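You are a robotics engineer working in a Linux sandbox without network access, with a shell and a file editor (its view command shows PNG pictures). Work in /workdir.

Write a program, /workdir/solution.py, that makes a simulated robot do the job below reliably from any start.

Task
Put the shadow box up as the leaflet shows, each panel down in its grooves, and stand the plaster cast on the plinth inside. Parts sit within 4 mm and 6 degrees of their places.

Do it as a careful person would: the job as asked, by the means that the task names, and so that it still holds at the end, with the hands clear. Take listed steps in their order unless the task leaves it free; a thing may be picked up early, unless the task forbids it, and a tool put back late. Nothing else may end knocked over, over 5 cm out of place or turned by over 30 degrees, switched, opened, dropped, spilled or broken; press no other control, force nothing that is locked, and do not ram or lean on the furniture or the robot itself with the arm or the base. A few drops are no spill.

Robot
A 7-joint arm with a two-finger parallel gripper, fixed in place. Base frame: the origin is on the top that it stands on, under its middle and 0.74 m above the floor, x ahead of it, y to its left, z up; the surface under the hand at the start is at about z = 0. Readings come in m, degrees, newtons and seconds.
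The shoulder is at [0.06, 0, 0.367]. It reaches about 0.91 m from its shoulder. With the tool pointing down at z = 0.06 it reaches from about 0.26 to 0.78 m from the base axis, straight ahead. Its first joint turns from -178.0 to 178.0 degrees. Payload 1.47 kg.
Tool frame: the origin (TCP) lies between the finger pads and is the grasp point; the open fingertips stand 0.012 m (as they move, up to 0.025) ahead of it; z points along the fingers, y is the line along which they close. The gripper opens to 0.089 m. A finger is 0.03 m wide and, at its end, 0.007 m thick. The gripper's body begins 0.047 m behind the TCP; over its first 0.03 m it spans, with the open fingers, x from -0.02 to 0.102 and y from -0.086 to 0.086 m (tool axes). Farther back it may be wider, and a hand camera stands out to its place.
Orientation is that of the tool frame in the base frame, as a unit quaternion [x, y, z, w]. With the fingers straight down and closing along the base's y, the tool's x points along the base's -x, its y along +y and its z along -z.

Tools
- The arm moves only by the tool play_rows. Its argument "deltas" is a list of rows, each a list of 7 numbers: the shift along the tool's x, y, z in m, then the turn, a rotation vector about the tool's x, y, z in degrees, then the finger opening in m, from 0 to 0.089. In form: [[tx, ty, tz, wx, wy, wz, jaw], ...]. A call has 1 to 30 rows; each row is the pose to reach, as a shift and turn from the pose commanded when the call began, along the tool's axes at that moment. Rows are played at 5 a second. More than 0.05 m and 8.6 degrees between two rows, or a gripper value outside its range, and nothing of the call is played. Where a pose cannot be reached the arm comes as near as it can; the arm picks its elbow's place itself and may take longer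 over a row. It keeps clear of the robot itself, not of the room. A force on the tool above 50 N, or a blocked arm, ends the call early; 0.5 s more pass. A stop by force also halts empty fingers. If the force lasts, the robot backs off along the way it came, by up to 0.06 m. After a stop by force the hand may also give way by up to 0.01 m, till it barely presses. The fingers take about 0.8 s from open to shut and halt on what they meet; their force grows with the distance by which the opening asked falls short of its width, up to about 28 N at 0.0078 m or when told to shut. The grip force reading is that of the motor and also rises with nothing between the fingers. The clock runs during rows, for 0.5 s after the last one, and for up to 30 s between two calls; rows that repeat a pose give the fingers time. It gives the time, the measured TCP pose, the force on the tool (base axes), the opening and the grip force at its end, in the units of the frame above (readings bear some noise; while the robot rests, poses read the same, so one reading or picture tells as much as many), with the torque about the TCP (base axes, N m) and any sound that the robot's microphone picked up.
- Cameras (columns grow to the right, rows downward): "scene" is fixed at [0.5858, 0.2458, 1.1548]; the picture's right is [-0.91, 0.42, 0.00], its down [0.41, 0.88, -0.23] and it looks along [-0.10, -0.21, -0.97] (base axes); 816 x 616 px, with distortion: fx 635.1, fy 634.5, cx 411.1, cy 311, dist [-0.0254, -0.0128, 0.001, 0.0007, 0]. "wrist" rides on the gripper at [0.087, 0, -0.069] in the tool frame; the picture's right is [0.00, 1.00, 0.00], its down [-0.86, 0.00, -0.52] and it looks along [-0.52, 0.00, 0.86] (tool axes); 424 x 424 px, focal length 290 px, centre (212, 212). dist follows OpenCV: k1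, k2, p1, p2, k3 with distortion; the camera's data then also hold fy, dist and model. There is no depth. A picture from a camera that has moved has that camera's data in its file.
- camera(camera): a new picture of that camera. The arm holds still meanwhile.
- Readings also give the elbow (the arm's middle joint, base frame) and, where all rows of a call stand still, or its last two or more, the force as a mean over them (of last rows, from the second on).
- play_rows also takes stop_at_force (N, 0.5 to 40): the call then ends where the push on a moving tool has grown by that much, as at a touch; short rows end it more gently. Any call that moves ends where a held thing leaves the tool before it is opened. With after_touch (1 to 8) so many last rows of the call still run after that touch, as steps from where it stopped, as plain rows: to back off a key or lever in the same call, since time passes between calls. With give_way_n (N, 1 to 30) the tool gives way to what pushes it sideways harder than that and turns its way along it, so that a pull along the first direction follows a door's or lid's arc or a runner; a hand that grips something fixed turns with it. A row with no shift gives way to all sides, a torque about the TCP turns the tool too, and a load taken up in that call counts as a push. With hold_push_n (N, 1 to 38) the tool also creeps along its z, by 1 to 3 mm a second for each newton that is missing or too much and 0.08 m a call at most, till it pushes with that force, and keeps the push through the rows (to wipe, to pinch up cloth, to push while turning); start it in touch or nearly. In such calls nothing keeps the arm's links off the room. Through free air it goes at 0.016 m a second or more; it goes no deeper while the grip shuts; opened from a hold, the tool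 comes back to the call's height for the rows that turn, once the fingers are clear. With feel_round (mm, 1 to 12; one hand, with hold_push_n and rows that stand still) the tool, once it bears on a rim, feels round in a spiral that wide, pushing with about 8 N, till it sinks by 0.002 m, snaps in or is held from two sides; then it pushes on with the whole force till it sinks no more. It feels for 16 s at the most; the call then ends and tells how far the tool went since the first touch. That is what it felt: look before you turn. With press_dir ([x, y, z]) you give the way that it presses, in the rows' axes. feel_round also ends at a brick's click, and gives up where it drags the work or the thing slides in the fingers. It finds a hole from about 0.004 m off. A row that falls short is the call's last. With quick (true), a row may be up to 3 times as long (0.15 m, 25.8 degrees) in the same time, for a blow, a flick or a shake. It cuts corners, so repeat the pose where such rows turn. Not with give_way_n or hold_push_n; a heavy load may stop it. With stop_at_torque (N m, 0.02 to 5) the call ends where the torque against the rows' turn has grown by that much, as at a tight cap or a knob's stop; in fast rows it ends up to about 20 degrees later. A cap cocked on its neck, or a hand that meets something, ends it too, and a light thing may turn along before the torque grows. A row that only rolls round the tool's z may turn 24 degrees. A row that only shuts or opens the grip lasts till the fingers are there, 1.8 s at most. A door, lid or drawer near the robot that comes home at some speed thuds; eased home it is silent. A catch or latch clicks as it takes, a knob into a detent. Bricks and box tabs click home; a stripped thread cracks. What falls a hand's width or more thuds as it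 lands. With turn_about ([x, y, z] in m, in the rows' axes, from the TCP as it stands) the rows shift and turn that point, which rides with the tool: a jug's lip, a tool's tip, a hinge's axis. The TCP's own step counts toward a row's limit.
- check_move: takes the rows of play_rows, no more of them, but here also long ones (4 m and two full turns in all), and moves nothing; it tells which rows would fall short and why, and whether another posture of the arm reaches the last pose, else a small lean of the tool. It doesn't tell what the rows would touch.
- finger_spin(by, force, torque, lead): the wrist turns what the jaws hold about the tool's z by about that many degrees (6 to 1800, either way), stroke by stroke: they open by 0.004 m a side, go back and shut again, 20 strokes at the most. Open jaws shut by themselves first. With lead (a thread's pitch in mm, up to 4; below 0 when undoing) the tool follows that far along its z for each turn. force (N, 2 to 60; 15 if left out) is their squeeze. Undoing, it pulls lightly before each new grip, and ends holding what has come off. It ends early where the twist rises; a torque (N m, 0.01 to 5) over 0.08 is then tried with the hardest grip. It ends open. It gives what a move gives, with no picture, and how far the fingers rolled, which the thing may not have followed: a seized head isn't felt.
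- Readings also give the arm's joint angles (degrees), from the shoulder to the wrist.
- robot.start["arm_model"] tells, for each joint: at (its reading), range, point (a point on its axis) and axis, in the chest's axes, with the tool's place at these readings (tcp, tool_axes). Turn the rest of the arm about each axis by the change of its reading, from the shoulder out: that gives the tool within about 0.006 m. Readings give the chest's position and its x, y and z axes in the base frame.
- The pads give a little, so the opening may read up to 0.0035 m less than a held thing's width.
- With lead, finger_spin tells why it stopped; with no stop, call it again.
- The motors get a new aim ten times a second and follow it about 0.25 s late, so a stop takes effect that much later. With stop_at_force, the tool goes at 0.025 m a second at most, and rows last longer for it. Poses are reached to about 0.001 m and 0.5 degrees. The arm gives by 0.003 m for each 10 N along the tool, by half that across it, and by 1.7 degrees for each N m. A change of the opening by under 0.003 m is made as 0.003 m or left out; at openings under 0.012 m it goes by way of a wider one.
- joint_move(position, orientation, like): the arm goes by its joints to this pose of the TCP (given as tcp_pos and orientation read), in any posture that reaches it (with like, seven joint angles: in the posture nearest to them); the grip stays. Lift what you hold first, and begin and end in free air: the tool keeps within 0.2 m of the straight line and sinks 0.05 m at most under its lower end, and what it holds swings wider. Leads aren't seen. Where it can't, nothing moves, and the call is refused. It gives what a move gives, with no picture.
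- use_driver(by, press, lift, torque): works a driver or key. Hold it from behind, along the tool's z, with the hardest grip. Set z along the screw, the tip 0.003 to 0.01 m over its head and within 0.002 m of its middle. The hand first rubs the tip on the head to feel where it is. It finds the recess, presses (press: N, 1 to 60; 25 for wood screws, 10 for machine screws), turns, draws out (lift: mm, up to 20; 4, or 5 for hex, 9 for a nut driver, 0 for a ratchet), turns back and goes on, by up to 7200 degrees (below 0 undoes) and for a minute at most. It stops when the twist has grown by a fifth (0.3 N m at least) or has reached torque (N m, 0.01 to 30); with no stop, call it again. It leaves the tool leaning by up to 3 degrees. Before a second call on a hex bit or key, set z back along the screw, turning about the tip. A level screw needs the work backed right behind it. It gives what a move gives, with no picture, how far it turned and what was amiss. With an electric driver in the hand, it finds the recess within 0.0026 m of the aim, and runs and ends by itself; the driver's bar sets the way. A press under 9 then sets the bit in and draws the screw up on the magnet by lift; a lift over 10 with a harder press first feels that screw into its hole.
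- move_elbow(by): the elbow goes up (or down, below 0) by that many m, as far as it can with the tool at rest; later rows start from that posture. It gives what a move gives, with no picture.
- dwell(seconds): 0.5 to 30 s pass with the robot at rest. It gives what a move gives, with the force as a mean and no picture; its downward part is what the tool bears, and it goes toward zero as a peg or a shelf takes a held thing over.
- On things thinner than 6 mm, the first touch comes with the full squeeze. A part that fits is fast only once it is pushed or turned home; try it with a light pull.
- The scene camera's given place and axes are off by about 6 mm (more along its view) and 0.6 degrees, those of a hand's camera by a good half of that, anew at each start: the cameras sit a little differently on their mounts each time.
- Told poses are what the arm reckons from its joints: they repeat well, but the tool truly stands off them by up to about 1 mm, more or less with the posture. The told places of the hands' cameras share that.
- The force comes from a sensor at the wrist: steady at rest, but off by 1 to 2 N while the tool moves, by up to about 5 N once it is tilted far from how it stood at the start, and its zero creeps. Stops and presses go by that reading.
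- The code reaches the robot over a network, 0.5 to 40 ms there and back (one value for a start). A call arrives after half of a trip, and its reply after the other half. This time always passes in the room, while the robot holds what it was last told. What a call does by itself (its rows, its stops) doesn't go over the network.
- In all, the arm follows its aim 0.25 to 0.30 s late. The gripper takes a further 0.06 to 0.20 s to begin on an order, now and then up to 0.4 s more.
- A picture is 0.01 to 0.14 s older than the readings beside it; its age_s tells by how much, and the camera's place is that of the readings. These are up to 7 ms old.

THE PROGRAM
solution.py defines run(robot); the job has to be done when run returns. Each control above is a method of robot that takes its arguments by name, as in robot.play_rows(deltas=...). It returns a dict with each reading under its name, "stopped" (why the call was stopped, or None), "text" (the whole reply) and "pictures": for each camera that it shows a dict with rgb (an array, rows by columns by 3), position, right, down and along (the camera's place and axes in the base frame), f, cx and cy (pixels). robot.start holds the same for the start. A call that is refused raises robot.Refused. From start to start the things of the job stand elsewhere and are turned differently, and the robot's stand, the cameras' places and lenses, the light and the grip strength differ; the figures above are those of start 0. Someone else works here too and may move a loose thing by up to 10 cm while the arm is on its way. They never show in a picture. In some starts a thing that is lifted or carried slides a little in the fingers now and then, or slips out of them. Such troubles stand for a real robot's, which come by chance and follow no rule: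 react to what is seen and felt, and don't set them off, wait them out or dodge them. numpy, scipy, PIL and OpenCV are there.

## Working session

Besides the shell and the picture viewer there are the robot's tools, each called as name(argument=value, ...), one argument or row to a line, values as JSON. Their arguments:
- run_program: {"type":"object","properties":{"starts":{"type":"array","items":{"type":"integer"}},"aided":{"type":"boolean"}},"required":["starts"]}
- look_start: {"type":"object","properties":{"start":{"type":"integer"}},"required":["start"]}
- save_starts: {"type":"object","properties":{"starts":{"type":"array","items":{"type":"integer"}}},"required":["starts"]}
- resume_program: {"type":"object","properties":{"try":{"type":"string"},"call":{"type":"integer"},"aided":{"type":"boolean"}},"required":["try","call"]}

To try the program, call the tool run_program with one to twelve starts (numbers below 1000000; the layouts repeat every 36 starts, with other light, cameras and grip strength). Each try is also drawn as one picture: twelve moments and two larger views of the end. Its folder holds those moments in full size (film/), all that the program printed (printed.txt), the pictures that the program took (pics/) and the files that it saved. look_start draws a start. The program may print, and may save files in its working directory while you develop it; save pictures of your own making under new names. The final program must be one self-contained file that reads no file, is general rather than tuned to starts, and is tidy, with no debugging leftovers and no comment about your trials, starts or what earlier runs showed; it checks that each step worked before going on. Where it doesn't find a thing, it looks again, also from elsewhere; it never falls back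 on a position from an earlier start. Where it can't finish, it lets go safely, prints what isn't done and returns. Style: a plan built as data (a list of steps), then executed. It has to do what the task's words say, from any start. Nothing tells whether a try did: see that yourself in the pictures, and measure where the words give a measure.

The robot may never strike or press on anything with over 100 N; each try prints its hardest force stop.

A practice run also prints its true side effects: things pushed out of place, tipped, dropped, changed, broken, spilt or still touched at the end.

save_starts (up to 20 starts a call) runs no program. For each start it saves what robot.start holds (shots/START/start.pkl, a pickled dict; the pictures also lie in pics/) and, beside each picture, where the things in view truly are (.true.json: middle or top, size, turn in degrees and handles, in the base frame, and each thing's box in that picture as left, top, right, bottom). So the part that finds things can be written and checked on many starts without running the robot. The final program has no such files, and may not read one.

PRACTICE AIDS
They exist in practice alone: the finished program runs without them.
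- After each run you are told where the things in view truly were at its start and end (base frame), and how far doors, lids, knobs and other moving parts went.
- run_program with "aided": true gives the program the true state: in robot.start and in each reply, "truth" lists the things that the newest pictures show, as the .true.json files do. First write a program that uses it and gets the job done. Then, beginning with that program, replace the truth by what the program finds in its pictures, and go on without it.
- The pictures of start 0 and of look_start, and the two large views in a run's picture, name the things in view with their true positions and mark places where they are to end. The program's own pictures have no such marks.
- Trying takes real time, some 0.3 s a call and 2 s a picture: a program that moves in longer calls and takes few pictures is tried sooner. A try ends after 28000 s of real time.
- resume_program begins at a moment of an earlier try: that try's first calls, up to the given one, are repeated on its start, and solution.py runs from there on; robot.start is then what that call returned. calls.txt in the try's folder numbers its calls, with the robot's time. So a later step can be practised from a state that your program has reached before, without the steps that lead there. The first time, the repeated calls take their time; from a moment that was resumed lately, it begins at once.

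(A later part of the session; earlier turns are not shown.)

```bash
cd /workdir && cat src/10_geometry.py src/20_shapes.py src/25_kit.py
```

```text
import contextlib
import functools
import itertools

import cv2
import numpy as np
from scipy.ndimage import gaussian_filter1d, maximum_filter1d
from scipy.spatial import ConvexHull, cKDTree
from scipy.spatial.distance import cdist
from scipy.spatial.transform import Rotation

MM = 0.001
DEG = np.pi / 180
UP = np.array([0.0, 0.0, 1.0])


# ---------------------------------------------------------------- poses (4 x 4 matrices)

def pose(place=(0, 0, 0), axes=np.eye(3)):
    result = np.eye(4)
    result[:3, :3] = axes
    result[:3, 3] = place
    return result


def shift(x=0.0, y=0.0, z=0.0):
    return pose((x, y, z))


def turn(axis, degrees):
    return pose(axes=Rotation.from_euler(axis, degrees, degrees=True).as_matrix())


def twist(step):
    """The pose for a shift and a rotation vector."""
    return pose(step[:3], cv2.Rodrigues(np.array(step[3:6], float))[0])


def untwist(frame):
    return np.r_[frame[:3, 3], Rotation.from_matrix(frame[:3, :3]).as_rotvec()]


def inv(frame):
    return pose(-frame[:3, :3].T @ frame[:3, 3], frame[:3, :3].T)


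def apply(frame, points):
    return np.asarray(points) @ frame[:3, :3].T + frame[:3, 3]


def unit(vectors):
    return vectors / (np.linalg.norm(vectors, axis=-1, keepdims=True) + 1e-12)


def heading(vector):
    return np.degrees(np.arctan2(vector[1], vector[0]))


def wrap(degrees):
    return (degrees + 180) % 360 - 180


def tilt(frame):
    return np.degrees(np.arccos(np.clip(frame[2, 2], -1, 1)))


def upright(place, yaw=0.0):
    return pose(place) @ turn("z", yaw)


def hand_pose(place, yaw, lean=0.0):
    """Fingers down, the camera's side towards yaw; a lean raises that side."""
    return upright(place, yaw) @ turn("x", 180) @ turn("y", lean)


def spread(shifts, turns):
    """How far a pose may be off: three shifts in mm and three turns in degrees."""
    return np.r_[np.multiply(shifts, MM), np.multiply(turns, DEG)]


def apart(first, second, millimetres, degrees):
    """How far two poses differ, in units of this shift and this turn."""
    return np.linalg.norm(untwist(inv(first) @ second) / spread((millimetres,) * 3, (degrees,) * 3))


# ---------------------------------------------------------------- shapes (given in mm, kept in m)

class Shape:
    """A solid of boxes and at most one turned body, with the edges that a camera can see on it."""

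    def __init__(self):
        self.boxes = []
        self.profile = self.contour = self.sheet = None
        self.points = np.zeros((0, 3))
        self.tangents = np.zeros((0, 3))
        self.edge_ids = np.zeros(0, int)

    def _add_edge(self, points, tangents):
        self.edge_ids = np.r_[self.edge_ids, np.full(len(points), len(self.points))]
        self.points = np.r_[self.points, points * MM]
        self.tangents = np.r_[self.tangents, np.broadcast_to(unit(tangents), points.shape)]

    def line(self, a, b):
        a, b = np.array(a, float), np.array(b, float)
        length = np.linalg.norm(b - a)
        count = max(2, int(length / np.clip(length / 12, 0.8, 2.5)))
        margin = min(1.2 / length, 0.35)
        self._add_edge(a + np.linspace(margin, 1 - margin, count)[:, None] * (b - a), b - a)
        return self

    def loop(self, corners, z):
        for a, b in zip(corners, corners[1:] + corners[:1]):
            self.line((*a, z), (*b, z))
        return self

    def ring(self, x, y, z, radius):
        angle = np.linspace(0, 2 * np.pi, max(20, int(radius * 3)), endpoint=False)
        cos, sin = np.cos(angle), np.sin(angle)
        self._add_edge(np.c_[x + radius * cos, y + radius * sin, z + 0 * cos], np.c_[-sin, cos, 0 * cos])
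        return self

    def box(self, xs, ys, zs):
        self.boxes.append(np.sort([xs, ys, zs]).T * MM)
        return self

    def prism(self, corners, low, high):
        xs, ys = np.array(corners).T
        for corner in corners:
            self.line((*corner, low), (*corner, high))
        return self.loop(corners, low).loop(corners, high).box((min(xs), max(xs)), (min(ys), max(ys)), (low, high))

    def taper(self, wide, base, narrow, end):
        """A tapered end on a thin sheet, from the wide outline at one height to the narrow one at another."""
        self.sheet = True
        for a, b in zip(wide, narrow):
            self.line((*a, base), (*b, end))
        xs, ys = np.array(narrow).T
        return self.loop(narrow, end).box((min(xs), max(xs)), (min(ys), max(ys)), (base, end))

    def turned(self, profile):
        """A body of revolution from (height, radius) pairs, bottom first."""
        self.profile = np.array(profile, float) * MM
        slopes = np.diff(self.profile[:, 1]) / np.diff(self.profile[:, 0])
        heights = np.arange(self.profile[0, 0] + MM, self.profile[-1, 0] - MM / 2, MM)
        self.contour = [(z, slopes[np.searchsorted(self.profile[:, 0], z) - 1]) for z in heights]
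        for z, below, above in zip(self.profile[1:, 0], slopes, slopes[1:]):
            self.contour += [(z, slope) for slope in np.arange(above, below, 0.03)]
        return self

    def radius(self, z):
        return np.interp(z, *self.profile.T, left=-1, right=-1)

    def edges(self, eye):
        """Points, directions and numbers of all edges, with the outline that is seen from eye."""
        if self.profile is None:
            return self.points, self.tangents, self.edge_ids
        z, slope = np.transpose(self.contour)
        radius = self.radius(z)
        cos = (radius + slope * (eye[2] - z)) / (np.hypot(eye[0], eye[1]) + 1e-9)
        z, radius, slope, cos = (np.tile(v[abs(cos) < 0.98], 2) for v in (z, radius, slope, cos))
        side = np.repeat([1, -1], len(z) // 2)
        angle = np.arctan2(eye[1], eye[0]) + side * np.arccos(cos)
        points = np.c_[radius * np.cos(angle), radius * np.sin(angle), z]
        tangents = unit(np.cross(np.c_[np.cos(angle), np.sin(angle), -slope], eye - points))
        return np.r_[self.points, points], np.r_[self.tangents, tangents], np.r_[self.edge_ids, side - 2]

    def entry(self, eye, rays, grow=0.0):
        """After how many of their lengths the rays from eye meet one of the boxes."""
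        steps = 1 / np.where(abs(rays) < 1e-9, 1e-9, rays).T
        nearest = np.full(len(rays), np.inf)
        for low, high in self.boxes:
            a, b = (low - grow - eye)[:, None] * steps, (high + grow - eye)[:, None] * steps
            enter, leave = np.minimum(a, b).max(0), np.maximum(a, b).min(0)
            nearest = np.where((enter < leave) & (leave > 0), np.minimum(nearest, enter), nearest)
        return nearest

    def hides(self, eye, points, grow=-0.1 * MM):
        """Which of the points lie behind this solid, seen from eye."""
        rays = points - eye
        hidden = self.entry(eye, rays, grow) < 1
        if self.profile is not None:
            way = unit(-rays)
            nearest = ((self.profile[:, 0].mean() * UP - points) * way).sum(1)
            reach = np.maximum(nearest[:, None] + np.arange(-50, 50, 1.5) * MM, 0)
            path = points[:, None] + reach[..., None] * way[:, None]
            inside = np.hypot(path[..., 0], path[..., 1]) < self.radius(path[..., 2]) + 3 * min(grow, 0) + max(grow, 0)
            inside &= (path[..., 2] > self.profile[0, 0] - grow) & (path[..., 2] < self.profile[-1, 0] + grow)
            hidden |= inside.any(1)
        return hidden

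    def distance(self, points):
        """How far each point lies outside this solid (below 0: inside)."""
        gaps = [np.maximum(low - points, points - high) for low, high in self.boxes]
        if self.profile is not None:
            (low, _), (high, _), z = self.profile[0], self.profile[-1], points[:, 2]
            gaps.append(np.c_[np.hypot(*points[:, :2].T) - np.interp(z, *self.profile.T), np.maximum(low - z, z - high)])
        return np.min([np.linalg.norm(np.maximum(gap, 0), axis=1) + np.minimum(gap.max(1), 0) for gap in gaps], 0)

    def bounds(self):
        corners = [corner for box in self.boxes for corner in box]
        if self.profile is not None:
            corners += [(side * radius, side * radius, z) for z, radius in self.profile for side in (1, -1)]
        return np.min(corners, 0), np.max(corners, 0)

    def corners(self):
        return np.array([corner for box in self.boxes for corner in itertools.product(*box.T)])

    def creases(self):
        """Pieces of the main body's convex edges: their middles, their runs and the normals on either side."""
        if self.profile is None:
            low, high = self.bounds() if self.sheet else self.boxes[0]
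            corners = ((high[0], high[1]), (low[0], high[1]), (low[0], low[1]), (high[0], low[1]))
            levels = np.array([[(*corner, z) for corner in corners] for z in (low[2], high[2])])
        else:
            angles = np.arange(0, 360, 24) * DEG
            levels = np.array([np.c_[r * np.cos(angles), r * np.sin(angles), z + 0 * angles] for z, r in self.profile])
        around, upward = np.roll(levels, -1, 1) - levels, np.diff(levels, axis=0)
        faces = unit(np.cross(around[:-1], upward))
        cap = np.broadcast_to(UP, faces[:1].shape)
        capped = np.r_[-cap, faces, cap]
        edges = np.r_[np.stack([levels, around, capped[1:], capped[:-1]], 2),
                      np.stack([levels[:-1], upward, np.roll(faces, 1, 1), faces], 2)].reshape(-1, 4, 3)
        piece = max(0.016, np.linalg.norm(edges[:, 1], axis=1).max() / 7)
        pieces = []
        for start, run, first, second in edges:
            count = int(np.ceil(np.linalg.norm(run) / piece))
            if np.cross(first, second) @ run > 0:
                pieces += [(start + (i + 0.5) / count * run, run / count, first, second) for i in range(count)]
        return np.array(pieces, np.float32).transpose(1, 0, 2)

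    def skin(self):
        """Points all over the surface."""
        parts = []
        for low, high in self.boxes:
            step = max(5 * MM, (high - low).max() / 35)
            ticks = [np.linspace(a, b, int((b - a) / step) + 2) for a, b in zip(low, high)]
            grid = np.stack(np.meshgrid(*ticks), -1).reshape(-1, 3)
            parts.append(grid[((grid == low) | (grid == high)).any(1)])
        if self.profile is not None:
            z, angle = np.meshgrid(np.linspace(*self.profile[[0, -1], 0], 16), np.arange(0, 360, 15) * DEG)
            parts.append(np.stack([self.radius(z) * np.cos(angle), self.radius(z) * np.sin(angle), z], -1).reshape(-1, 3))
        return np.concatenate(parts)


def rectangle(length, width, x=0.0, y=0.0):
    return [(x + i * length / 2, y + j * width / 2) for i, j in ((1, 1), (-1, 1), (-1, -1), (1, -1))]


def fingertip(opening):
    """How far the fingertips stand ahead of the TCP."""
    return np.interp(opening, [0.0, 0.025, 0.05, 0.07, 0.089], [0.025, 0.0248, 0.0228, 0.019, 0.012])


def bite_shape(opening, width):
    """The space through which the fingers close on a thing of this width."""
    half, tip = opening / MM / 2, fingertip(width) / MM
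    return Shape().box((-16, 16), (-half, half), (tip - 45, tip))


@functools.lru_cache(200)
def hand_shape(opening):
    """Fingers, linkage, body, camera and wrist, in the tool's frame."""
    half, tip = opening / MM / 2, fingertip(opening) / MM
    link = np.interp(half, [2, 12.5, 25, 44.5], [56, 65, 75, 87])
    hand = Shape()
    for side in (1, -1):
        hand.box((-16, 16), (side * half, side * (half + 7)), (tip - 42, tip))
        hand.box((-10, 10), (side * half, side * (half + 13)), (tip - 44, tip - 9))
        hand.box((-16, 16), (side * (half + 3), side * (half + 20)), (tip - 75, tip - 42))
        hand.box((-16, 16), (side * (half + 3), side * (half + link + 20) / 2), (tip - 75, tip - 51))
        hand.box((-16, 16), (side * 20, side * link), (-100, tip - 59))
    hand.box((-26, 26), (-55, 55), (-85, -47)).box((-33, 33), (-55, 55), (-125, -85))
    hand.box((-45, 45), (-58, 58), (-260, -125)).box((-59, -30), (-22, 22), (-128, -82))
    return hand.box((76, 115), (-18, 18), (-108, -64)).box((30, 80), (-8, 8), (-132, -92))


# ---------------------------------------------------------------- the kit

SOCKET_X, SOCKET_Y = 110, 72
FLOOR_TOP, BOARD_TOP = 18 * MM, 6 * MM
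POST_LENGTH, TENON, PIN = 150, 14, 20
PANEL_HEIGHT = 149
PIVOT_Y = -12


def floor_shape():
    """Origin in the middle of the top face; the front is towards -y."""
    shape = Shape().prism(rectangle(256, 180), -18, 0).ring(0, PIVOT_Y, 9, 2.9)
    for x, y in rectangle(2 * SOCKET_X, 2 * SOCKET_Y):
        shape.loop(rectangle(15, 15, x, y), 0)
    return shape


def post_shape(corner):
    """Origin at the foot of the pin; one groove faces -y and a corner post's second one +x."""
    w, g, d = 11.9, 2.75, 6
    outline = [(w, w), (-w, w), (-w, -w), (-g, -w), (-g, -d), (g, -d), (g, -w), (w, -w)]
    if corner:
        outline += [(w, -g), (d, -g), (d, g), (w, g)]
    shape = Shape().prism(outline, -POST_LENGTH, 0).ring(0, 0, PIN, 1.9)
    return shape.box((-2.5, 2.5), (-2.5, 2.5), (0, PIN - 0.5)).prism(rectangle(14, 14), -POST_LENGTH - TENON, -POST_LENGTH)


def panel_shape(length):
    """Origin in the middle of the top edge."""
    wide, narrow = rectangle(length, 4), rectangle(length - 6, 2.6)
    shape = Shape().prism(wide, 4 - PANEL_HEIGHT, -4)
    return shape.taper(wide, -4, narrow, 0).taper(wide, 4 - PANEL_HEIGHT, narrow, -PANEL_HEIGHT)


def plate_shape(length, width, thickness, hole_x, hole_y):
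    """Origin in the middle of the top face."""
    shape = Shape().prism(rectangle(length, width), -thickness, 0)
    return shape.ring(hole_x, hole_y, 0, 3.6).ring(-hole_x, hole_y, 0, 3.6)


def plinth_shape():
    """Origin in the middle of the top."""
    return Shape().turned([(-21.4, 29), (-1, 29)]).ring(0, 0, -1, 29).ring(0, 0, -21.2, 29).ring(0, 0, 0, 16.6)


def cast_shape():
    """Origin in the middle of the mouth."""
    profile = [(0, 16), (7.3, 16), (14.5, 6.6), (19.4, 14), (23.6, 17.5), (25.6, 19), (41.2, 22.9), (53, 22.15), (59, 19.1),
               (68.2, 10.9), (75.8, 10), (88, 15), (91, 15)]
    shape = Shape().turned([(z - 91, radius) for z, radius in profile])
    return shape.ring(0, 0, 0, 15).ring(0, 0, 0, 10.9).ring(0, 0, -83.7, 16).ring(0, 0, -91, 16)


class Kind:
    """A sort of thing: how it looks, how it may stand or lie, how it is held and how it goes into its place.

    colour gives the ranges of redness, blueness and lightness against the room's grey.
    rests are the ways in which it is laid out and falls those in which it may land, each as
    (height of its lowest point in mm, range of yaws, turn about its x, turn about its y).
    twins are the turns about its z that leave its outline the same, and turns those that leave it wholly the same.
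    entry is how far it travels from first meeting its seat till it is home; gap is the fingers' room beside it."""

    def __init__(self, name, shape, colour=(), rests=(), falls=(), twins=(0,), turns=(0,), holds=(), entry=0, gap=8):
        self.name, self.shape, self.colour = name, shape, np.array(colour)
        self.holds, self.entry, self.gap = sorted(holds, key=lambda hold: hold.cost), entry * MM, gap * MM
        self.twins, self.turns = ([turn("z", degrees) for degrees in spins] for spins in (twins, turns))
        self.skin, self.creases = shape.skin(), shape.creases()
        outline = self.creases[0].astype(float)
        self.middle = (outline.min(0) + outline.max(0)) / 2
        self.core = self.middle + 0.6 * (outline[np.linspace(0, len(outline) - 1, 12).astype(int)] - self.middle)
        self.rests, self.falls = ([self._lying(*way) for way in ways] for ways in (rests, falls))

    def _lying(self, base, yaws, about_x=0, about_y=0):
        frame = turn("x", about_x) @ turn("y", about_y) @ pose(-self.middle)
        return shift(z=base * MM - apply(frame, self.skin)[:, 2].min()) @ frame, yaws


class Hold:
    """A way to hold a part: the tool's pose on it, the width between the pads and how little it is liked.

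    clear is how far the hand draws back till the fingers are clear of the part. With a hold that isn't direct,
    the part has to be put down and taken anew before it can go into its place."""

    def __init__(self, on_part, width, cost, clear=40, direct=True):
        self.on_part = self.way_in = self.raised = on_part
        self.width = self.span = width * MM
        self.cost, self.clear, self.direct = cost, max(clear, 40) * MM, direct


def holds(width, depth, yaws, leans=(0,), asides=(0,), backs=(0,), cost=0.0, direct=True):
    """Holds with the TCP depth mm under the part's origin, aside mm towards the camera and back mm less deep."""
    return [Hold(turn("z", yaw) @ hand_pose((aside * MM, 0, -depth * MM), 0, lean) @ shift(z=-back * MM), width,
                 cost + abs(lean) / 30 + (lean < 0) * 0.5 + abs(back - backs[0]) / 4 + abs(aside - asides[0]) / 25,
                 min(depth - back + 32, 65), direct)
            for yaw in yaws for lean in leans for aside in asides for back in backs]


def plate_holds(width, thickness, leans, asides):
    """Holds on a fallen rail or roof that reach just down to its underside."""
    found = []
    for lean in leans:
        back = fingertip(width * MM) / MM - (thickness / 2 - 0.7 - 16 * abs(np.sin(lean * DEG))) / np.cos(lean * DEG)
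        found += holds(width, thickness / 2, ENDS, (lean,), asides, (back,), cost=8, direct=False)
    return found


def edge_holds(edge, length, height, cost):
    """Holds on one edge of a fallen panel. Where the hand can't lie in the panel's plane, it comes in tipped
    about the edge, with one finger under it, and then raises the panel about its far edge."""
    found = []
    for yaw, aside, lean, depth, tipped in itertools.product(ENDS, np.linspace(-1, 1, 7) * (length / 2 - 18), (0, 30, -30, 55, -55),
                                                             (20, 5, -5, -13), (0, 20, -20, 33, -33, 45, -45)):
        on_edge = turn("z", yaw) @ hand_pose((aside * MM, 0, -depth * MM), 0, lean)
        covered = depth + 25 * np.cos(lean * DEG) + 16 * abs(np.sin(lean * DEG))
        hold = Hold(edge @ on_edge, 4, cost + abs(aside) / 80 + abs(lean) / 30 + (20 - depth) ** 2 / 300 + abs(tipped) / 20, 65, False)
        across = covered * np.tan(tipped * DEG) * MM
        hold.span += abs(across)
        hold.way_in = edge @ turn("x", tipped) @ shift(y=-across / 2) @ on_edge
        hold.raised = edge @ shift(z=-height * MM) @ turn("x", tipped) @ shift(z=height * MM) @ on_edge
        found.append(hold)
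    return found


ROUND, SQUARE, ENDS = range(0, 360, 15), range(0, 360, 90), (0, 180)
LEANS = range(12, 90, 10)
LIGHT_WOOD = (0.12, 0.4), (-0.45, -0.15), (-0.8, 0.5)
DARK_WOOD = (0.1, 0.5), (-0.35, -0.03), (-1.9, -0.5)
WHITE = (-0.06, 0.2), (-0.08, 0.06), (-1.1, 1.0)


def post_kind(name, corner, colour):
    ways = holds(24, 20, SQUARE, (0, 12, 22, 30)) + holds(24, 30, SQUARE, (45, -45, 60, -60), backs=(16, 20, 24, 28), cost=3)
    ways += [hold for depth in (80, 50, 110) for hold in holds(24, depth, SQUARE, (90, -90), backs=(15, 19), cost=9, direct=False)]
    return Kind(name, post_shape(corner), colour, [(7, 90)], [(0, 180, 90), (6, 180, 90), (18, 180, 90)] + [(4, 360, lean) for lean in LEANS],
                twins=SQUARE, entry=TENON, holds=ways)


def side_edge(length, side):
    """The frame of a panel's upright edge, set like the panel's own frame on its top edge."""
    return shift(side * length / 2 * MM, 0, -PANEL_HEIGHT / 2 * MM) @ turn("y", side * 90)


def panel_kind(name, length, colour):
    falls = [(2, 180, 90), (18, 180, 90), (24, 180)] + [(4, 360, lean, side) for lean in LEANS for side in (0, 90)]
    ways = holds(4, 30, ENDS, asides=length / 2 - np.array([55, 40, 25])) + edge_holds(np.eye(4), length, PANEL_HEIGHT, 9)
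    ways += [hold for side in (1, -1) for hold in edge_holds(side_edge(length, side), PANEL_HEIGHT, length, 10)]
    return Kind(name, panel_shape(length), colour, [(8, 180)], falls, turns=ENDS, entry=POST_LENGTH, gap=12, holds=ways)


def plate_falls():
    return [(2, 180), (18, 180), (176, 180), (4, 180, 90)] + [(6, 360, 0, lean) for lean in LEANS]


STAND = Kind("robot's stand", Shape().box((-145, 142), (-125, 215), (0, 75)).box((-60, 110), (-55, 55), (0, 400)))
RACK = Kind("rack", Shape().box((-118, 118), (-16, 16), (6, 21)))
HOLDER = Kind("holder", Shape().box((-8, 8), (-13, 13), (6, 28)))
BLOCK = Kind("block", Shape().box((-4, 4), (-18, 18), (6, 13)))
BOARD = Kind("parts board", Shape().box((-130, 130), (-155, 155), (0, 6)), ((-0.6, -0.12), (0.1, 0.5), (-2.0, 0.5)))
LEAFLET = Kind("leaflet", Shape().prism(rectangle(420, 2), -297, 0), ((-0.08, 0.05), (-0.08, 0.06), (0.05, 1.0)),
               [(5, 360, 30)])
FLOOR = Kind("stage floor", floor_shape(), ((-0.05, 0.03), (0.035, 0.14), (-0.7, 0.05)), [(0, 180)], twins=ENDS)
CORNER_POST = post_kind("corner post", True, DARK_WOOD)
END_POST = post_kind("end post", False, LIGHT_WOOD)
PLINTH = Kind("plinth", plinth_shape(), ((0.08, 0.45), (-0.3, 0.0), (-1.5, -0.15)), [(4, 1)], [(22, 1), (4, 180, 90)],
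              turns=ROUND, entry=8, holds=holds(58, -2, ROUND, backs=(0, 3)) + holds(58, 11, ROUND, (15, 30, 45), backs=(15, 19), cost=1))
CAST = Kind("cast", cast_shape(), WHITE, [(5, 1), (2, 360, 90)], [(18, 1), (36, 1), (18, 360, 90)], turns=ROUND, entry=6,
            holds=holds(45.5, 38, ROUND) + holds(30, 3, ROUND, cost=2)
            + holds(45, 45, ENDS, (40, 50, 60, -30, -40, -50), backs=(0, 5, 10, 14))
            + holds(45, 45, ENDS, (90, -90), backs=(5, 10), cost=9, direct=False))
BACK_PANEL = panel_kind("back panel", 206, ((-0.14, 0.06), (-0.14, 0.1), (-3.0, -0.95)))
RED_PANEL = panel_kind("red panel", 130, ((0.4, 1.5), (-0.25, 0.25), (-3.0, 0.0)))
WHITE_PANEL = panel_kind("white panel", 130, WHITE)
RAIL = Kind("tie rail", plate_shape(168, 24, 10, SOCKET_Y, 0), ((0.12, 0.35), (-0.4, -0.15), (-0.4, 0.6)),
            [(4, 180)], plate_falls(), turns=ENDS, entry=PIN, gap=6,
            holds=holds(24, -17, ENDS, asides=(0, 15, -15, 30, -30, 45, -45, 60, -60), backs=(0, 2, 4))
            + plate_holds(24, 10, (0, 25, -25, 45, -45, 60), (0, 40, -40, 62, -62, 74, -74)))
ROOF = Kind("roof shade", plate_shape(244, 56, 6, SOCKET_X, 16), ((-0.05, 0.03), (0.02, 0.1), (-1.2, -0.35)),
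            [(14, 180)], plate_falls(), twins=ENDS, entry=PIN - 10,
            holds=holds(56, -11, ENDS, asides=(25, 0), backs=(0, 3, 6, 8))
            + plate_holds(56, 6, (0, 25, -25), (0, 45, -45, 70, -70, 95, -95)))
PANELS = RED_PANEL, BACK_PANEL, WHITE_PANEL
POSTS = END_POST, CORNER_POST
WOODEN = *POSTS, RAIL, PLINTH, RACK, HOLDER, BLOCK
KIT = [*PANELS, END_POST, END_POST, CORNER_POST, CORNER_POST, ROOF, RAIL, RAIL, PLINTH, CAST]


class Step:
    """One part to be fitted; its place is given in the floor's frame, in mm and degrees."""

    def __init__(self, name, kind, x, y, z, yaw):
        self.name, self.kind, self.place = name, kind, upright(np.array([x, y, z]) * MM, yaw)


PLAN = [
    Step("back left post", CORNER_POST, -SOCKET_X, SOCKET_Y, POST_LENGTH, 0),
    Step("back right post", CORNER_POST, SOCKET_X, SOCKET_Y, POST_LENGTH, -90),
    Step("front left post", END_POST, -SOCKET_X, -SOCKET_Y, POST_LENGTH, 180),
    Step("front right post", END_POST, SOCKET_X, -SOCKET_Y, POST_LENGTH, 180),
    Step("plinth", PLINTH, 0, PIVOT_Y, 22, 0),
    Step("plaster cast", CAST, 0, PIVOT_Y, 22 - 6 + 91, 0),
    Step("back panel", BACK_PANEL, 0, SOCKET_Y, PANEL_HEIGHT, 0),
    Step("red panel", RED_PANEL, -SOCKET_X, 0, PANEL_HEIGHT, 90),
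    Step("white panel", WHITE_PANEL, SOCKET_X, 0, PANEL_HEIGHT, 90),
    Step("left tie rail", RAIL, -SOCKET_X, 0, POST_LENGTH + 10, 90),
    Step("right tie rail", RAIL, SOCKET_X, 0, POST_LENGTH + 10, 90),
    Step("roof shade", ROOF, 0, SOCKET_Y - 16, POST_LENGTH + 16, 0),
]
```

```bash
cd /workdir && cat src/30_views.py src/35_finder.py
```

```text
# ---------------------------------------------------------------- pictures and edge fitting

MOUNT = pose((0.0866, 0, -0.0694), [[0, -0.85599, -0.51699], [1, 0, 0], [0, -0.51699, 0.85599]])
GAMMA = 2.2


class View:
    """A picture of the wrist camera. mount_error is shared by all views and found by calibration."""

    def __init__(self, picture, opening, mount_error):
        axes = Rotation.from_matrix(np.c_[picture["right"], picture["down"], picture["along"]]).as_matrix()
        self.told = pose(picture["position"], axes)
        self.tool = self.told @ inv(MOUNT)
        self.mount_error = mount_error
        self.opening = opening
        self.focal = picture["f"]
        self.centre = np.array([picture["cx"], picture["cy"]]) - 0.5
        self.image = cv2.GaussianBlur(np.asarray(picture["rgb"], np.float32), (0, 0), 0.6)
        self.light = cv2.GaussianBlur((np.asarray(picture["rgb"], np.float32) / 255) ** GAMMA, (0, 0), 0.6)
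        self.size = np.array(self.image.shape[1::-1])
        self.hand = hand_shape(round(opening, 3))

    @property
    def camera(self):
        return self.told @ self.mount_error

    def project(self, points):
        local = apply(inv(self.camera), points)
        return self.focal * local[..., :2] / np.maximum(local[..., 2:], 1e-4) + self.centre

    def in_frame(self, pixels, margin=3):
        return ((pixels > margin) & (pixels < self.size - 1 - margin)).all(-1)

    def hidden(self, points, solids, grow):
        eye = self.camera[:3, 3]
        hidden = np.zeros(len(points), bool)
        for shape, frame in solids:
            back = inv(frame)
            hidden |= shape.hides(apply(back, eye), apply(back, points), grow)
        return hidden


def sample(image, pixels, outside=0):
    pixels = pixels.astype(np.float32)
    return cv2.remap(image, pixels[..., 0], pixels[..., 1], cv2.INTER_LINEAR, borderValue=(outside,) * 4)


class Edges:
    """The edges of a shape that one view should show, and the picture's own edges across each of them."""

    STEP = 0.5

    def __init__(self, view, shape, frame, others, reach):
        self.view = view
        eye = apply(inv(frame), view.camera[:3, 3])
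        local, tangents, ids = shape.edges(eye)
        points = apply(frame, local)
        pixels = view.project(points)
        along = view.project(points + 0.1 * MM * tangents @ frame[:3, :3].T) - pixels
        keep = view.in_frame(pixels) & ~shape.hides(eye, local)
        keep &= np.linalg.norm(along, axis=1) > 0.01
        outermost = shape.sheet and self._outermost(pixels, view.in_frame(pixels, -1500))
        keep[keep] = self._lone(pixels[keep], unit(along[keep]), ids[keep]) | (outermost[keep] if shape.sheet else False)
        keep[keep] = ~view.hidden(points[keep], others, 1.0 * MM)
        keep[keep] = ~view.hidden(points[keep], [(finger_shape(view.opening), view.tool)], 0.0)
        self.points, self.pixels = points[keep], pixels[keep]
        along = unit(along[keep])
        self.normals = along[:, ::-1] * [1, -1]
        self.offsets = np.arange(-reach, reach + self.STEP / 2, self.STEP)
        if not keep.any():
            self.weights, self.strength, self.peaks = np.zeros(0), *np.zeros((2, 0, len(self.offsets)))
            return
        crowd = cKDTree(self.pixels).query_ball_point(self.pixels, 2.0, return_length=True)
        self.weights = 1.0 / crowd
        across = self.pixels[:, None] + self.offsets[:, None] * self.normals[:, None]
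        light = np.mean([sample(view.light, np.clip(across + k * along[:, None], 0, view.size - 1)) for k in (-1, 0, 1)], 0)
        slope = np.linalg.norm(gaussian_filter1d(light, 1.2, axis=1, order=1, mode="nearest"), axis=2) / self.STEP
        left, right = np.roll(slope, 1, 1), np.roll(slope, -1, 1)
        is_peak = (slope > left) & (slope >= right)
        is_peak[:, [0, -1]] = False
        contrast = slope * 255 / GAMMA * (light.mean(2) + 1e-3) ** (1 / GAMMA - 1)
        self.strength = np.where(is_peak & (contrast > 1.2), contrast ** 2 / (contrast ** 2 + 3.0 ** 2), 0)
        self.peaks = self.offsets + self.STEP * (left - right) / (2 * np.minimum(left - 2 * slope + right, -1e-9))

    @staticmethod
    def _lone(pixels, along, ids):
        """Edges that run close beside another blur into it and can't be measured."""
        lone = np.ones(len(pixels), bool)
        if len(pixels):
            i, j = cKDTree(pixels).query_pairs(4.5, output_type="ndarray").T
            gap = abs(((pixels[i] - pixels[j]) * along[i][:, ::-1] * [1, -1]).sum(1))
            close = (ids[i] != ids[j]) & (abs((along[i] * along[j]).sum(1)) > 0.9) & (gap > 0.7) & (gap < 2.8)
            lone[i[close]] = lone[j[close]] = False
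        return lone

    @staticmethod
    def _outermost(pixels, valid):
        if valid.sum() < 4:
            return valid
        sides = ConvexHull(pixels[valid], qhull_options="QJ").equations
        return (pixels @ sides[:, :2].T + sides[:, 2]).max(1) > -0.5

    def linearise(self, move, axes):
        """Where the edges lie across their lines after a move, and how that changes with the pose and the mount."""
        camera = self.view.camera
        points = apply(move, self.points)
        seen = apply(inv(camera), points)
        offset = ((self.view.project(points) - self.pixels) * self.normals).sum(1)
        slope = np.c_[self.normals, -(self.normals * seen[:, :2]).sum(1) / seen[:, 2]] * self.view.focal / seen[:, 2:]
        in_axes = slope @ camera[:3, :3].T @ axes[:3, :3]
        return offset, np.c_[in_axes, np.cross(apply(inv(axes), points), in_axes), -slope, -np.cross(seen, slope)]

    def match(self, offset, width):
        """The picture's edge nearest to each of the shape's, and how much it counts."""
        merit = self.strength * np.exp(-0.5 * np.minimum((self.peaks - offset[:, None]) / width, 9) ** 2)
        rows, best = np.arange(len(merit)), merit.argmax(1)
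        return np.where(merit[rows, best] > 0, self.peaks[rows, best], offset), merit[rows, best]

    def merit_table(self, width):
        kernel = np.exp(-0.5 * ((self.offsets[:, None] - self.offsets) / width) ** 2).astype(np.float32)
        table = (self.strength.astype(np.float32)[:, :, None] * kernel).max(1)
        table[:, [0, -1]] = 0
        return table * self.weights[:, None]


def finger_shape(opening):
    """What the fingers hide from the wrist camera, with a margin on all but the pads' faces."""
    half, tip = opening / MM / 2, fingertip(opening) / MM
    fingers = Shape()
    for side in (1, -1):
        fingers.box((-18, 18), (side * (half - 1), side * (half + 10)), (tip - 45, tip + 2))
        fingers.box((-18, 18), (side * half, side * (half + 16)), (tip - 60, tip - 7))
        fingers.box((-18, 18), (side * half, side * (half + 30)), (tip - 70, tip - 40))
    return fingers


class Fit:
    """The outcome of a fit: the move that it asks, the first solid's new pose, and how much edge was sought and met."""

    def __init__(self, move, frame, sought, met):
        self.move, self.pose = twist(untwist(move)), twist(untwist(move @ frame))
        self.sought, self.share, self.score = sought, met / max(sought, 1e-9), met - 0.4 * sought


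def find_edges(views, solids, move, others, reach):
    moved = [(shape, move @ frame) for shape, frame in solids]
    return [Edges(view, *solid, [*others, *moved[:i], *moved[i + 1:]], reach)
            for view in views for i, solid in enumerate(moved)]


def search(views, solids, leeway, others, axes):
    """The move within leeway with which most of the solids' edges meet edges of the pictures."""
    still = np.eye(4)
    slopes = np.concatenate([edges.linearise(still, axes)[1][:, :6] for edges in find_edges(views, solids, still, others, 1)])
    if len(slopes) < 8:
        return still
    reach = float(np.clip(np.round(2.5 * np.percentile(np.linalg.norm(slopes * leeway, axis=1), 80)), 4, 40))
    found = find_edges(views, solids, still, others, reach)
    stride = slice(None, None, max(1, len(slopes) // 350))
    slopes = slopes[stride].astype(np.float32)
    random = np.random.default_rng(0)
    steps = random.normal(size=(5000, 6)) * leeway
    steps[0] = 0
    for width in np.geomspace(max(reach / 8, 1.0), 0.8, 5):
        table = np.concatenate([edges.merit_table(width) for edges in found])[stride]
        columns = np.rint((steps.astype(np.float32) @ slopes.T + reach) / Edges.STEP).astype(np.int32)
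        merit = table[np.arange(len(table)), np.clip(columns, 0, table.shape[1] - 1)].sum(1)
        merit -= 0.005 * merit.max() * ((steps / leeway) ** 2).sum(1)
        best = steps[np.argsort(-merit)[:40]]
        jitter = np.linalg.inv(slopes.T @ slopes / len(slopes) * (2.5 / width) ** 2 + np.diag(9 / leeway ** 2))
        steps = np.r_[best, np.repeat(best, 40, 0) + random.normal(size=(1600, 6)) @ np.linalg.cholesky(jitter).T]
    return axes @ twist(best[0]) @ inv(axes)


def fit(views, solids, leeway, others=(), axes=None, mount_leeway=None, widths=(1.5, 0.9, 0.6), wide=True):
    """Moves solids, (shape, pose) pairs, as one onto the edges in the views.

    leeway is given along axes (else the first solid's own); others are solids that may hide them."""
    axes = solids[0][1] if axes is None else axes
    move = search(views, solids, leeway, others, axes) if wide else np.eye(4)
    priors = leeway if mount_leeway is None else np.r_[leeway, mount_leeway]
    sought = met = 0.0
    for width in widths:
        found, since = find_edges(views, solids, move, others, max(4.0, round(3 * width))), inv(move)
        weights = np.concatenate([edges.weights for edges in found])
        if len(weights) < 8:
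            break
        found = [edges for edges in found if len(edges.weights)]
        for _ in range(4):
            offsets, slopes = zip(*(edges.linearise(move @ since, axes) for edges in found))
            peaks, merits = zip(*(edges.match(offset, width) for edges, offset in zip(found, offsets)))
            misses, merit = np.concatenate(peaks) - np.concatenate(offsets), np.concatenate(merits)
            slopes = np.concatenate(slopes)[:, :len(priors)]
            weighted = slopes * (weights * merit / max(0.7, 0.3 * width ** 2) ** 2)[:, None]
            so_far = np.r_[untwist(inv(axes) @ move @ axes), untwist(views[0].mount_error)][:len(priors)]
            step = np.linalg.solve(weighted.T @ slopes + np.diag(priors ** -2.0), weighted.T @ misses - so_far / priors ** 2)
            move = axes @ twist(step) @ inv(axes) @ move
            if mount_leeway is not None:
                views[0].mount_error[:] = views[0].mount_error @ twist(step[6:])
        sought, met = weights.sum(), (weights * merit).sum()
    return Fit(move, solids[0][1], sought, met)


def gradient(image, blur):
    """The slopes across and down a picture, in the colour that changes most."""
    smooth = cv2.GaussianBlur(image, (0, 0), blur)
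    slopes = np.stack([cv2.Sobel(smooth, cv2.CV_32F, *order, scale=1 / 8) for order in ((1, 0), (0, 1))])
    return np.take_along_axis(slopes, (slopes ** 2).sum(0).argmax(2)[None, ..., None], 3)[..., 0]


def edge_distances(view):
    """For each of eight directions, how far each half pixel lies from a sharp edge that runs that way."""
    image = cv2.resize(view.image, None, fx=2, fy=2, interpolation=cv2.INTER_CUBIC)
    across, down = gradient(image, 1.2)
    edges = cv2.Canny(np.int16(200 * across), np.int16(200 * down), 100, 150, L2gradient=True) > 0
    edges &= np.hypot(across, down) > np.hypot(*gradient(image, 5)) + 0.4
    angle = np.arctan2(across, -down)
    return np.array([cv2.distanceTransform(np.uint8(~edges | (abs(np.sin(angle - k * np.pi / 8)) > 0.36)), cv2.DIST_L2, 3) / 2
                     for k in range(8)])


def slides(view, shape, frame, leeway):
    """The likeliest poses of a held solid, which may have slid far between the pads."""
    distances, fingers = edge_distances(view), Scan(view, 0).depth
    eye, in_hand = apply(inv(frame), view.camera[:3, 3]), inv(view.tool) @ frame
    points, tangents, _ = shape.edges(eye)
    shown = ~shape.hides(eye, points)
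    points, runs = apply(in_hand, points[shown]), 0.1 * MM * tangents[shown] @ in_hand[:3, :3].T
    pixels = view.project(apply(view.tool, points))
    spaced = np.unique(np.rint(pixels / 3), axis=0, return_index=True)[1]
    spaced = spaced[::len(spaced) // 300 + 1]
    runs /= np.linalg.norm(view.project(apply(view.tool, points + runs)) - pixels, axis=1, keepdims=True) + 0.02
    points, runs = points[spaced].T.astype(np.float32), runs[spaced].T.astype(np.float32)
    camera, limit = inv(view.camera) @ view.tool, 2 * view.size[0] - 3
    random = np.random.default_rng(0)
    steps = random.normal(size=(16000, 6)) * leeway
    steps[:, [0, 2]] = random.uniform(-1, 1, (len(steps), 2)) * leeway[[0, 2]]
    for width, keep in ((4, 300), (3, 150), (2, 80), (1.3, 50), (1, 30), (0.8, 30)):
        axes = (camera[:3, :3] @ Rotation.from_rotvec(steps[:, 3:]).as_matrix()).astype(np.float32)
        seen, moved = axes @ points + apply(camera, steps[:, :3]).astype(np.float32)[..., None], axes @ runs
        depth = np.maximum(seen[:, 2], 0.01)
        rays = seen[:, :2].swapaxes(0, 1) / depth
        across, down = view.focal * (moved[:, :2].swapaxes(0, 1) - rays * moved[:, 2]) / depth
        x, y = np.clip(2 * (view.focal * rays + np.float32(view.centre)[:, None, None]) + 1, 0, limit).astype(np.int32)
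        visible = (np.minimum(x, y) > 0) & (np.maximum(x, y) < limit) & (depth < fingers[y // 6, x // 6])
        way = np.rint(np.arctan2(down, across) * (8 / np.pi)).astype(np.int32) % 8
        gains = np.exp(-0.5 * (distances[way, y, x] / width) ** 2) - 0.4
        best = steps[np.argsort(-(visible * gains * np.hypot(across, down)).sum(1))[:4000]]
        cells = np.rint(best[:, [0, 2]] / 0.008).astype(int) @ [100, 1]
        rank = np.tril(cells[:, None] == cells, -1).sum(1)
        leaders, best = best[rank == 0], best[rank < keep // 8][:keep]
        jitter = np.minimum(leeway, spread((0.5, 0.15, 0.7), (0.1, 0.35, 0.15)) * width)
        steps = np.repeat(best, 3000 // keep, 0)
        steps = np.r_[best, steps + random.normal(size=steps.shape) * jitter]
        steps = steps[(abs(steps) < leeway)[:, [0, 2]].all(1)]
    return [view.tool @ twist(step) @ in_hand for step in leaders[:6]]


# ---------------------------------------------------------------- finding things

DIRECTIONS = 16


def tint(image):
    """Redness, blueness and lightness of each pixel."""
    red, green, blue = np.log(cv2.GaussianBlur(image, (0, 0), 0.7) + 6).transpose(2, 0, 1)
    return np.dstack([red - green, blue - green, (red + green + blue) / 3])


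class Scan:
    """A view made ready for searching: its colours, its edges by direction and the depth of what is known."""

    def __init__(self, view, grey):
        self.view, self.tint = view, tint(view.image) - grey
        across, down = gradient(view.image, 0.7)
        steep, angle = (across ** 2 + down ** 2) ** 2, np.arctan2(down, across)
        self.contrast = [steep / (steep + 3.5 ** 4) * np.cos(angle - np.float32(2 * np.pi * k / DIRECTIONS)) ** 8
                         for k in range(DIRECTIONS // 2)]
        columns, rows = np.meshgrid(*(np.arange(1, size, 3) for size in view.size))
        self.rays = np.dstack([(np.dstack([columns, rows]) - view.centre) / view.focal, np.ones(rows.shape)])
        self.depth, self.owner = np.full(rows.shape, np.inf, np.float32), np.full(rows.shape, None)
        self.cover(STAND.shape, np.eye(4), 6 * MM)
        self.cover(finger_shape(view.opening), view.tool, 2 * MM)
        self.cover(view.hand, view.tool, 0.0)

    def cover(self, shape, frame, grow=1.5 * MM):
        camera = inv(frame) @ self.view.camera
        depth = shape.entry(camera[:3, 3], self.rays.reshape(-1, 3) @ camera[:3, :3].T, grow)
        depth = np.where(depth > 0, depth, np.inf).reshape(self.depth.shape)
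        self.owner[depth < self.depth] = shape
        self.depth = np.minimum(self.depth, depth)

    def prepare(self, kind):
        """Marks the edges that have the kind's colour on their inner side, but for those of known look-alikes."""
        low, high = kind.colour.T.astype(np.float32)
        beyond = np.maximum(low - self.tint, self.tint - high) / np.float32([0.04, 0.04, 0.2])
        known = np.any([self.owner == other.shape for other in (kind, LEAFLET, STAND, *(WOODEN if kind in WOODEN else ()))], 0)
        self.colour = np.clip(1 - beyond.max(2), 0, 1) * cv2.resize(np.float32(~known), tuple(self.view.size))
        self.outlines = []
        for k in range(DIRECTIONS):
            way = np.array([np.cos(2 * np.pi * k / DIRECTIONS), np.sin(2 * np.pi * k / DIRECTIONS)])
            inner = [cv2.warpAffine(self.colour, np.c_[np.eye(2), way * reach], tuple(self.view.size)) for reach in (1, 3)]
            self.outlines.append(self.contrast[k % (DIRECTIONS // 2)] * np.maximum(*inner))

    def widen(self, metres, distance):
        """Lets edges count from about this far off."""
        radius = int(np.clip(round(metres * self.view.focal / distance), 1, 10))
        disc = cv2.getStructuringElement(cv2.MORPH_ELLIPSE, (2 * radius + 1,) * 2)
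        self.maps = np.array([cv2.GaussianBlur(cv2.dilate(outline, disc), (0, 0), radius / 2) for outline in self.outlines])

    def pixels(self, points):
        """Row and column of points given in the camera's frame, and whether nothing known hides them."""
        pixels = self.view.focal * points[:, :2] / np.maximum(points[:, 2:], 0.01) + (self.view.centre + 0.5).astype(np.float32)
        columns, rows = np.clip(pixels, 0, self.view.size - 2).astype(np.int32).T
        inside = (columns > 0) & (rows > 0) & (columns < self.view.size[0] - 2) & (rows < self.view.size[1] - 2)
        return rows, columns, inside & (points[:, 2] < self.depth[rows // 3, columns // 3])

    def coloured(self, points):
        """1 where points have the colour looked for, -1 where they haven't, 0 where they are hidden."""
        rows, columns, seen = self.pixels(apply(inv(self.view.camera), points))
        return seen * (2 * cv2.dilate(self.colour, np.ones((5, 5)))[rows, columns] - 1)

    def merit(self, kind, frames):
        """For each pose, the share of the kind's outline that is seen, less a part of that which is missing."""
        middles, runs, firsts, seconds = kind.creases
        seen = (inv(self.view.camera) @ frames).astype(np.float32)
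        axes, places = seen[:, :3, :3], seen[:, :3, 3]
        eyes = -np.einsum("nji,nj->ni", axes, places)
        facing = eyes @ firsts.T > (middles * firsts).sum(1)
        which, piece = np.nonzero(facing != (eyes @ seconds.T > (middles * seconds).sum(1)))
        points, runs = ((axes.reshape(-1, 3) @ local.T).reshape(len(axes), 3, -1)[which, :, piece] for local in (middles, runs))
        points += places[which]
        outward = np.cross(points, runs)[:, :2] * np.where(facing[which, piece], 1, -1).astype(np.float32)[:, None]
        lengths = np.hypot(*outward.T) / np.maximum(points[:, 2], 0.01) ** 2
        direction = np.rint(np.arctan2(outward[:, 1], outward[:, 0]) * (DIRECTIONS / 2 / np.pi)).astype(np.int32) % DIRECTIONS
        rows, columns, visible = self.pixels(points)
        gains = lengths * visible * (self.maps[direction, rows, columns] - 0.25)
        return np.bincount(which, gains, len(frames)) / (np.bincount(which, lengths, len(frames)) + 1e-9)


class Finder:
    """Searches a set of views for things, taking account of what the known ones hide."""

    def __init__(self, views, grey, solids):
        self.views, self.scans, self.solids = views, [Scan(view, grey) for view in views], []
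        self.random = np.random.default_rng(0)
        for solid in solids:
            self.add(solid)

    def add(self, solid):
        self.solids.append(solid)
        for scan in self.scans:
            scan.cover(*solid)

    def merits(self, kind, frames, blur):
        total = np.zeros(len(frames))
        middles = frames[:, :3] @ np.r_[kind.middle, 1]
        for scan in self.scans:
            near = np.nonzero(scan.view.in_frame(scan.view.project(middles), -60))[0]
            if len(near):
                scan.widen(blur, np.median(np.linalg.norm(middles[near] - scan.view.camera[:3, 3], axis=1)))
                for chunk in np.array_split(near, len(near) // 8000 + 1):
                    total[chunk] += np.maximum(scan.merit(kind, frames[chunk]), -0.1)
        return total

    def guesses(self, kind, rests, spots):
        """Poses at the spots where the thing's middle would have its colour."""
        found = []
        for lying, yaws in rests:
            places = np.c_[spots, np.full(len(spots), apply(lying, kind.middle)[2])]
            votes = np.array([scan.coloured(places) for scan in self.scans])
            places = spots[np.maximum(votes, 0).sum(0) + 0.4 * np.minimum(votes, 0).sum(0) > 0.3]
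            for yaw in range(0, yaws, 9):
                frames = np.repeat([turn("z", yaw) @ lying], len(places), 0)
                frames[:, :2, 3] += places
                found.append(frames)
        return np.concatenate(found)

    def jitter(self, kind, frames, count, leeway):
        steps = self.random.normal(size=(len(frames) * count, 6)) * leeway
        steps[::count] = 0
        frames = np.repeat(frames, count, 0)
        middles = frames[:, :3] @ np.r_[kind.middle, 1]
        frames[:, :3, :3] = Rotation.from_rotvec(steps[:, 3:]).as_matrix() @ frames[:, :3, :3]
        frames[:, :3, 3] = middles + steps[:, :3] - frames[:, :3, :3] @ kind.middle
        return frames

    def free(self, kind, frames):
        """Which poses keep the thing out of the table and out of the known things."""
        points = (frames[:, None, :3] @ np.c_[kind.core, np.ones(len(kind.core))][..., None])[..., 0]
        inside = points[..., 2] < -2 * MM
        for shape, frame in self.solids:
            inside |= shape.distance(apply(inv(frame), points.reshape(-1, 3))).reshape(inside.shape) < (-2 * MM if shape is FLOOR.shape else 1.5 * MM)
        return inside.mean(1) < 0.2

    def locate(self, kind, rests, spots, slack=0.6):
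        """The likeliest pose of a thing of this kind, and its merit; slack widens the heights and tilts tried."""
        for scan in self.scans:
            scan.prepare(kind)
        frames = self.guesses(kind, rests, spots)
        leeway = spread((4, 4, 1.5 * slack), (1.5 * slack, 1.5 * slack, 4))
        for blur, keep, count, scale in ((7, 800, 16, 1), (4, 100, 60, 0.7), (2.5, 30, 100, 0.4), (1.5, 12, 100, 0.2), (1.5, 4, 1, 0)):
            merits = self.merits(kind, frames, blur * MM)
            best = np.argsort(-merits)[:3000]
            best = best[self.free(kind, frames[best])]
            if not len(best):
                return None, 0.0
            cells = np.rint(frames[best, :2] @ np.r_[kind.middle, 1] / 0.02).astype(int) @ [1000, 1]
            best = best[np.tril(cells[:, None] == cells, -1).sum(1) < keep // 4][:keep]
            frames = self.jitter(kind, frames[best], count, leeway * scale)
        return frames[0], merits[best[0]]


def spots_near(centre, radius):
    """A grid of places on the table, within the arm's reach."""
    ticks = np.arange(-radius, radius, 0.01)
    spots = np.stack(np.meshgrid(ticks, ticks), -1).reshape(-1, 2)
    spots = spots[np.hypot(*spots.T) < radius] + centre[:2]
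    return spots[np.hypot(*spots.T) < 0.92]
```

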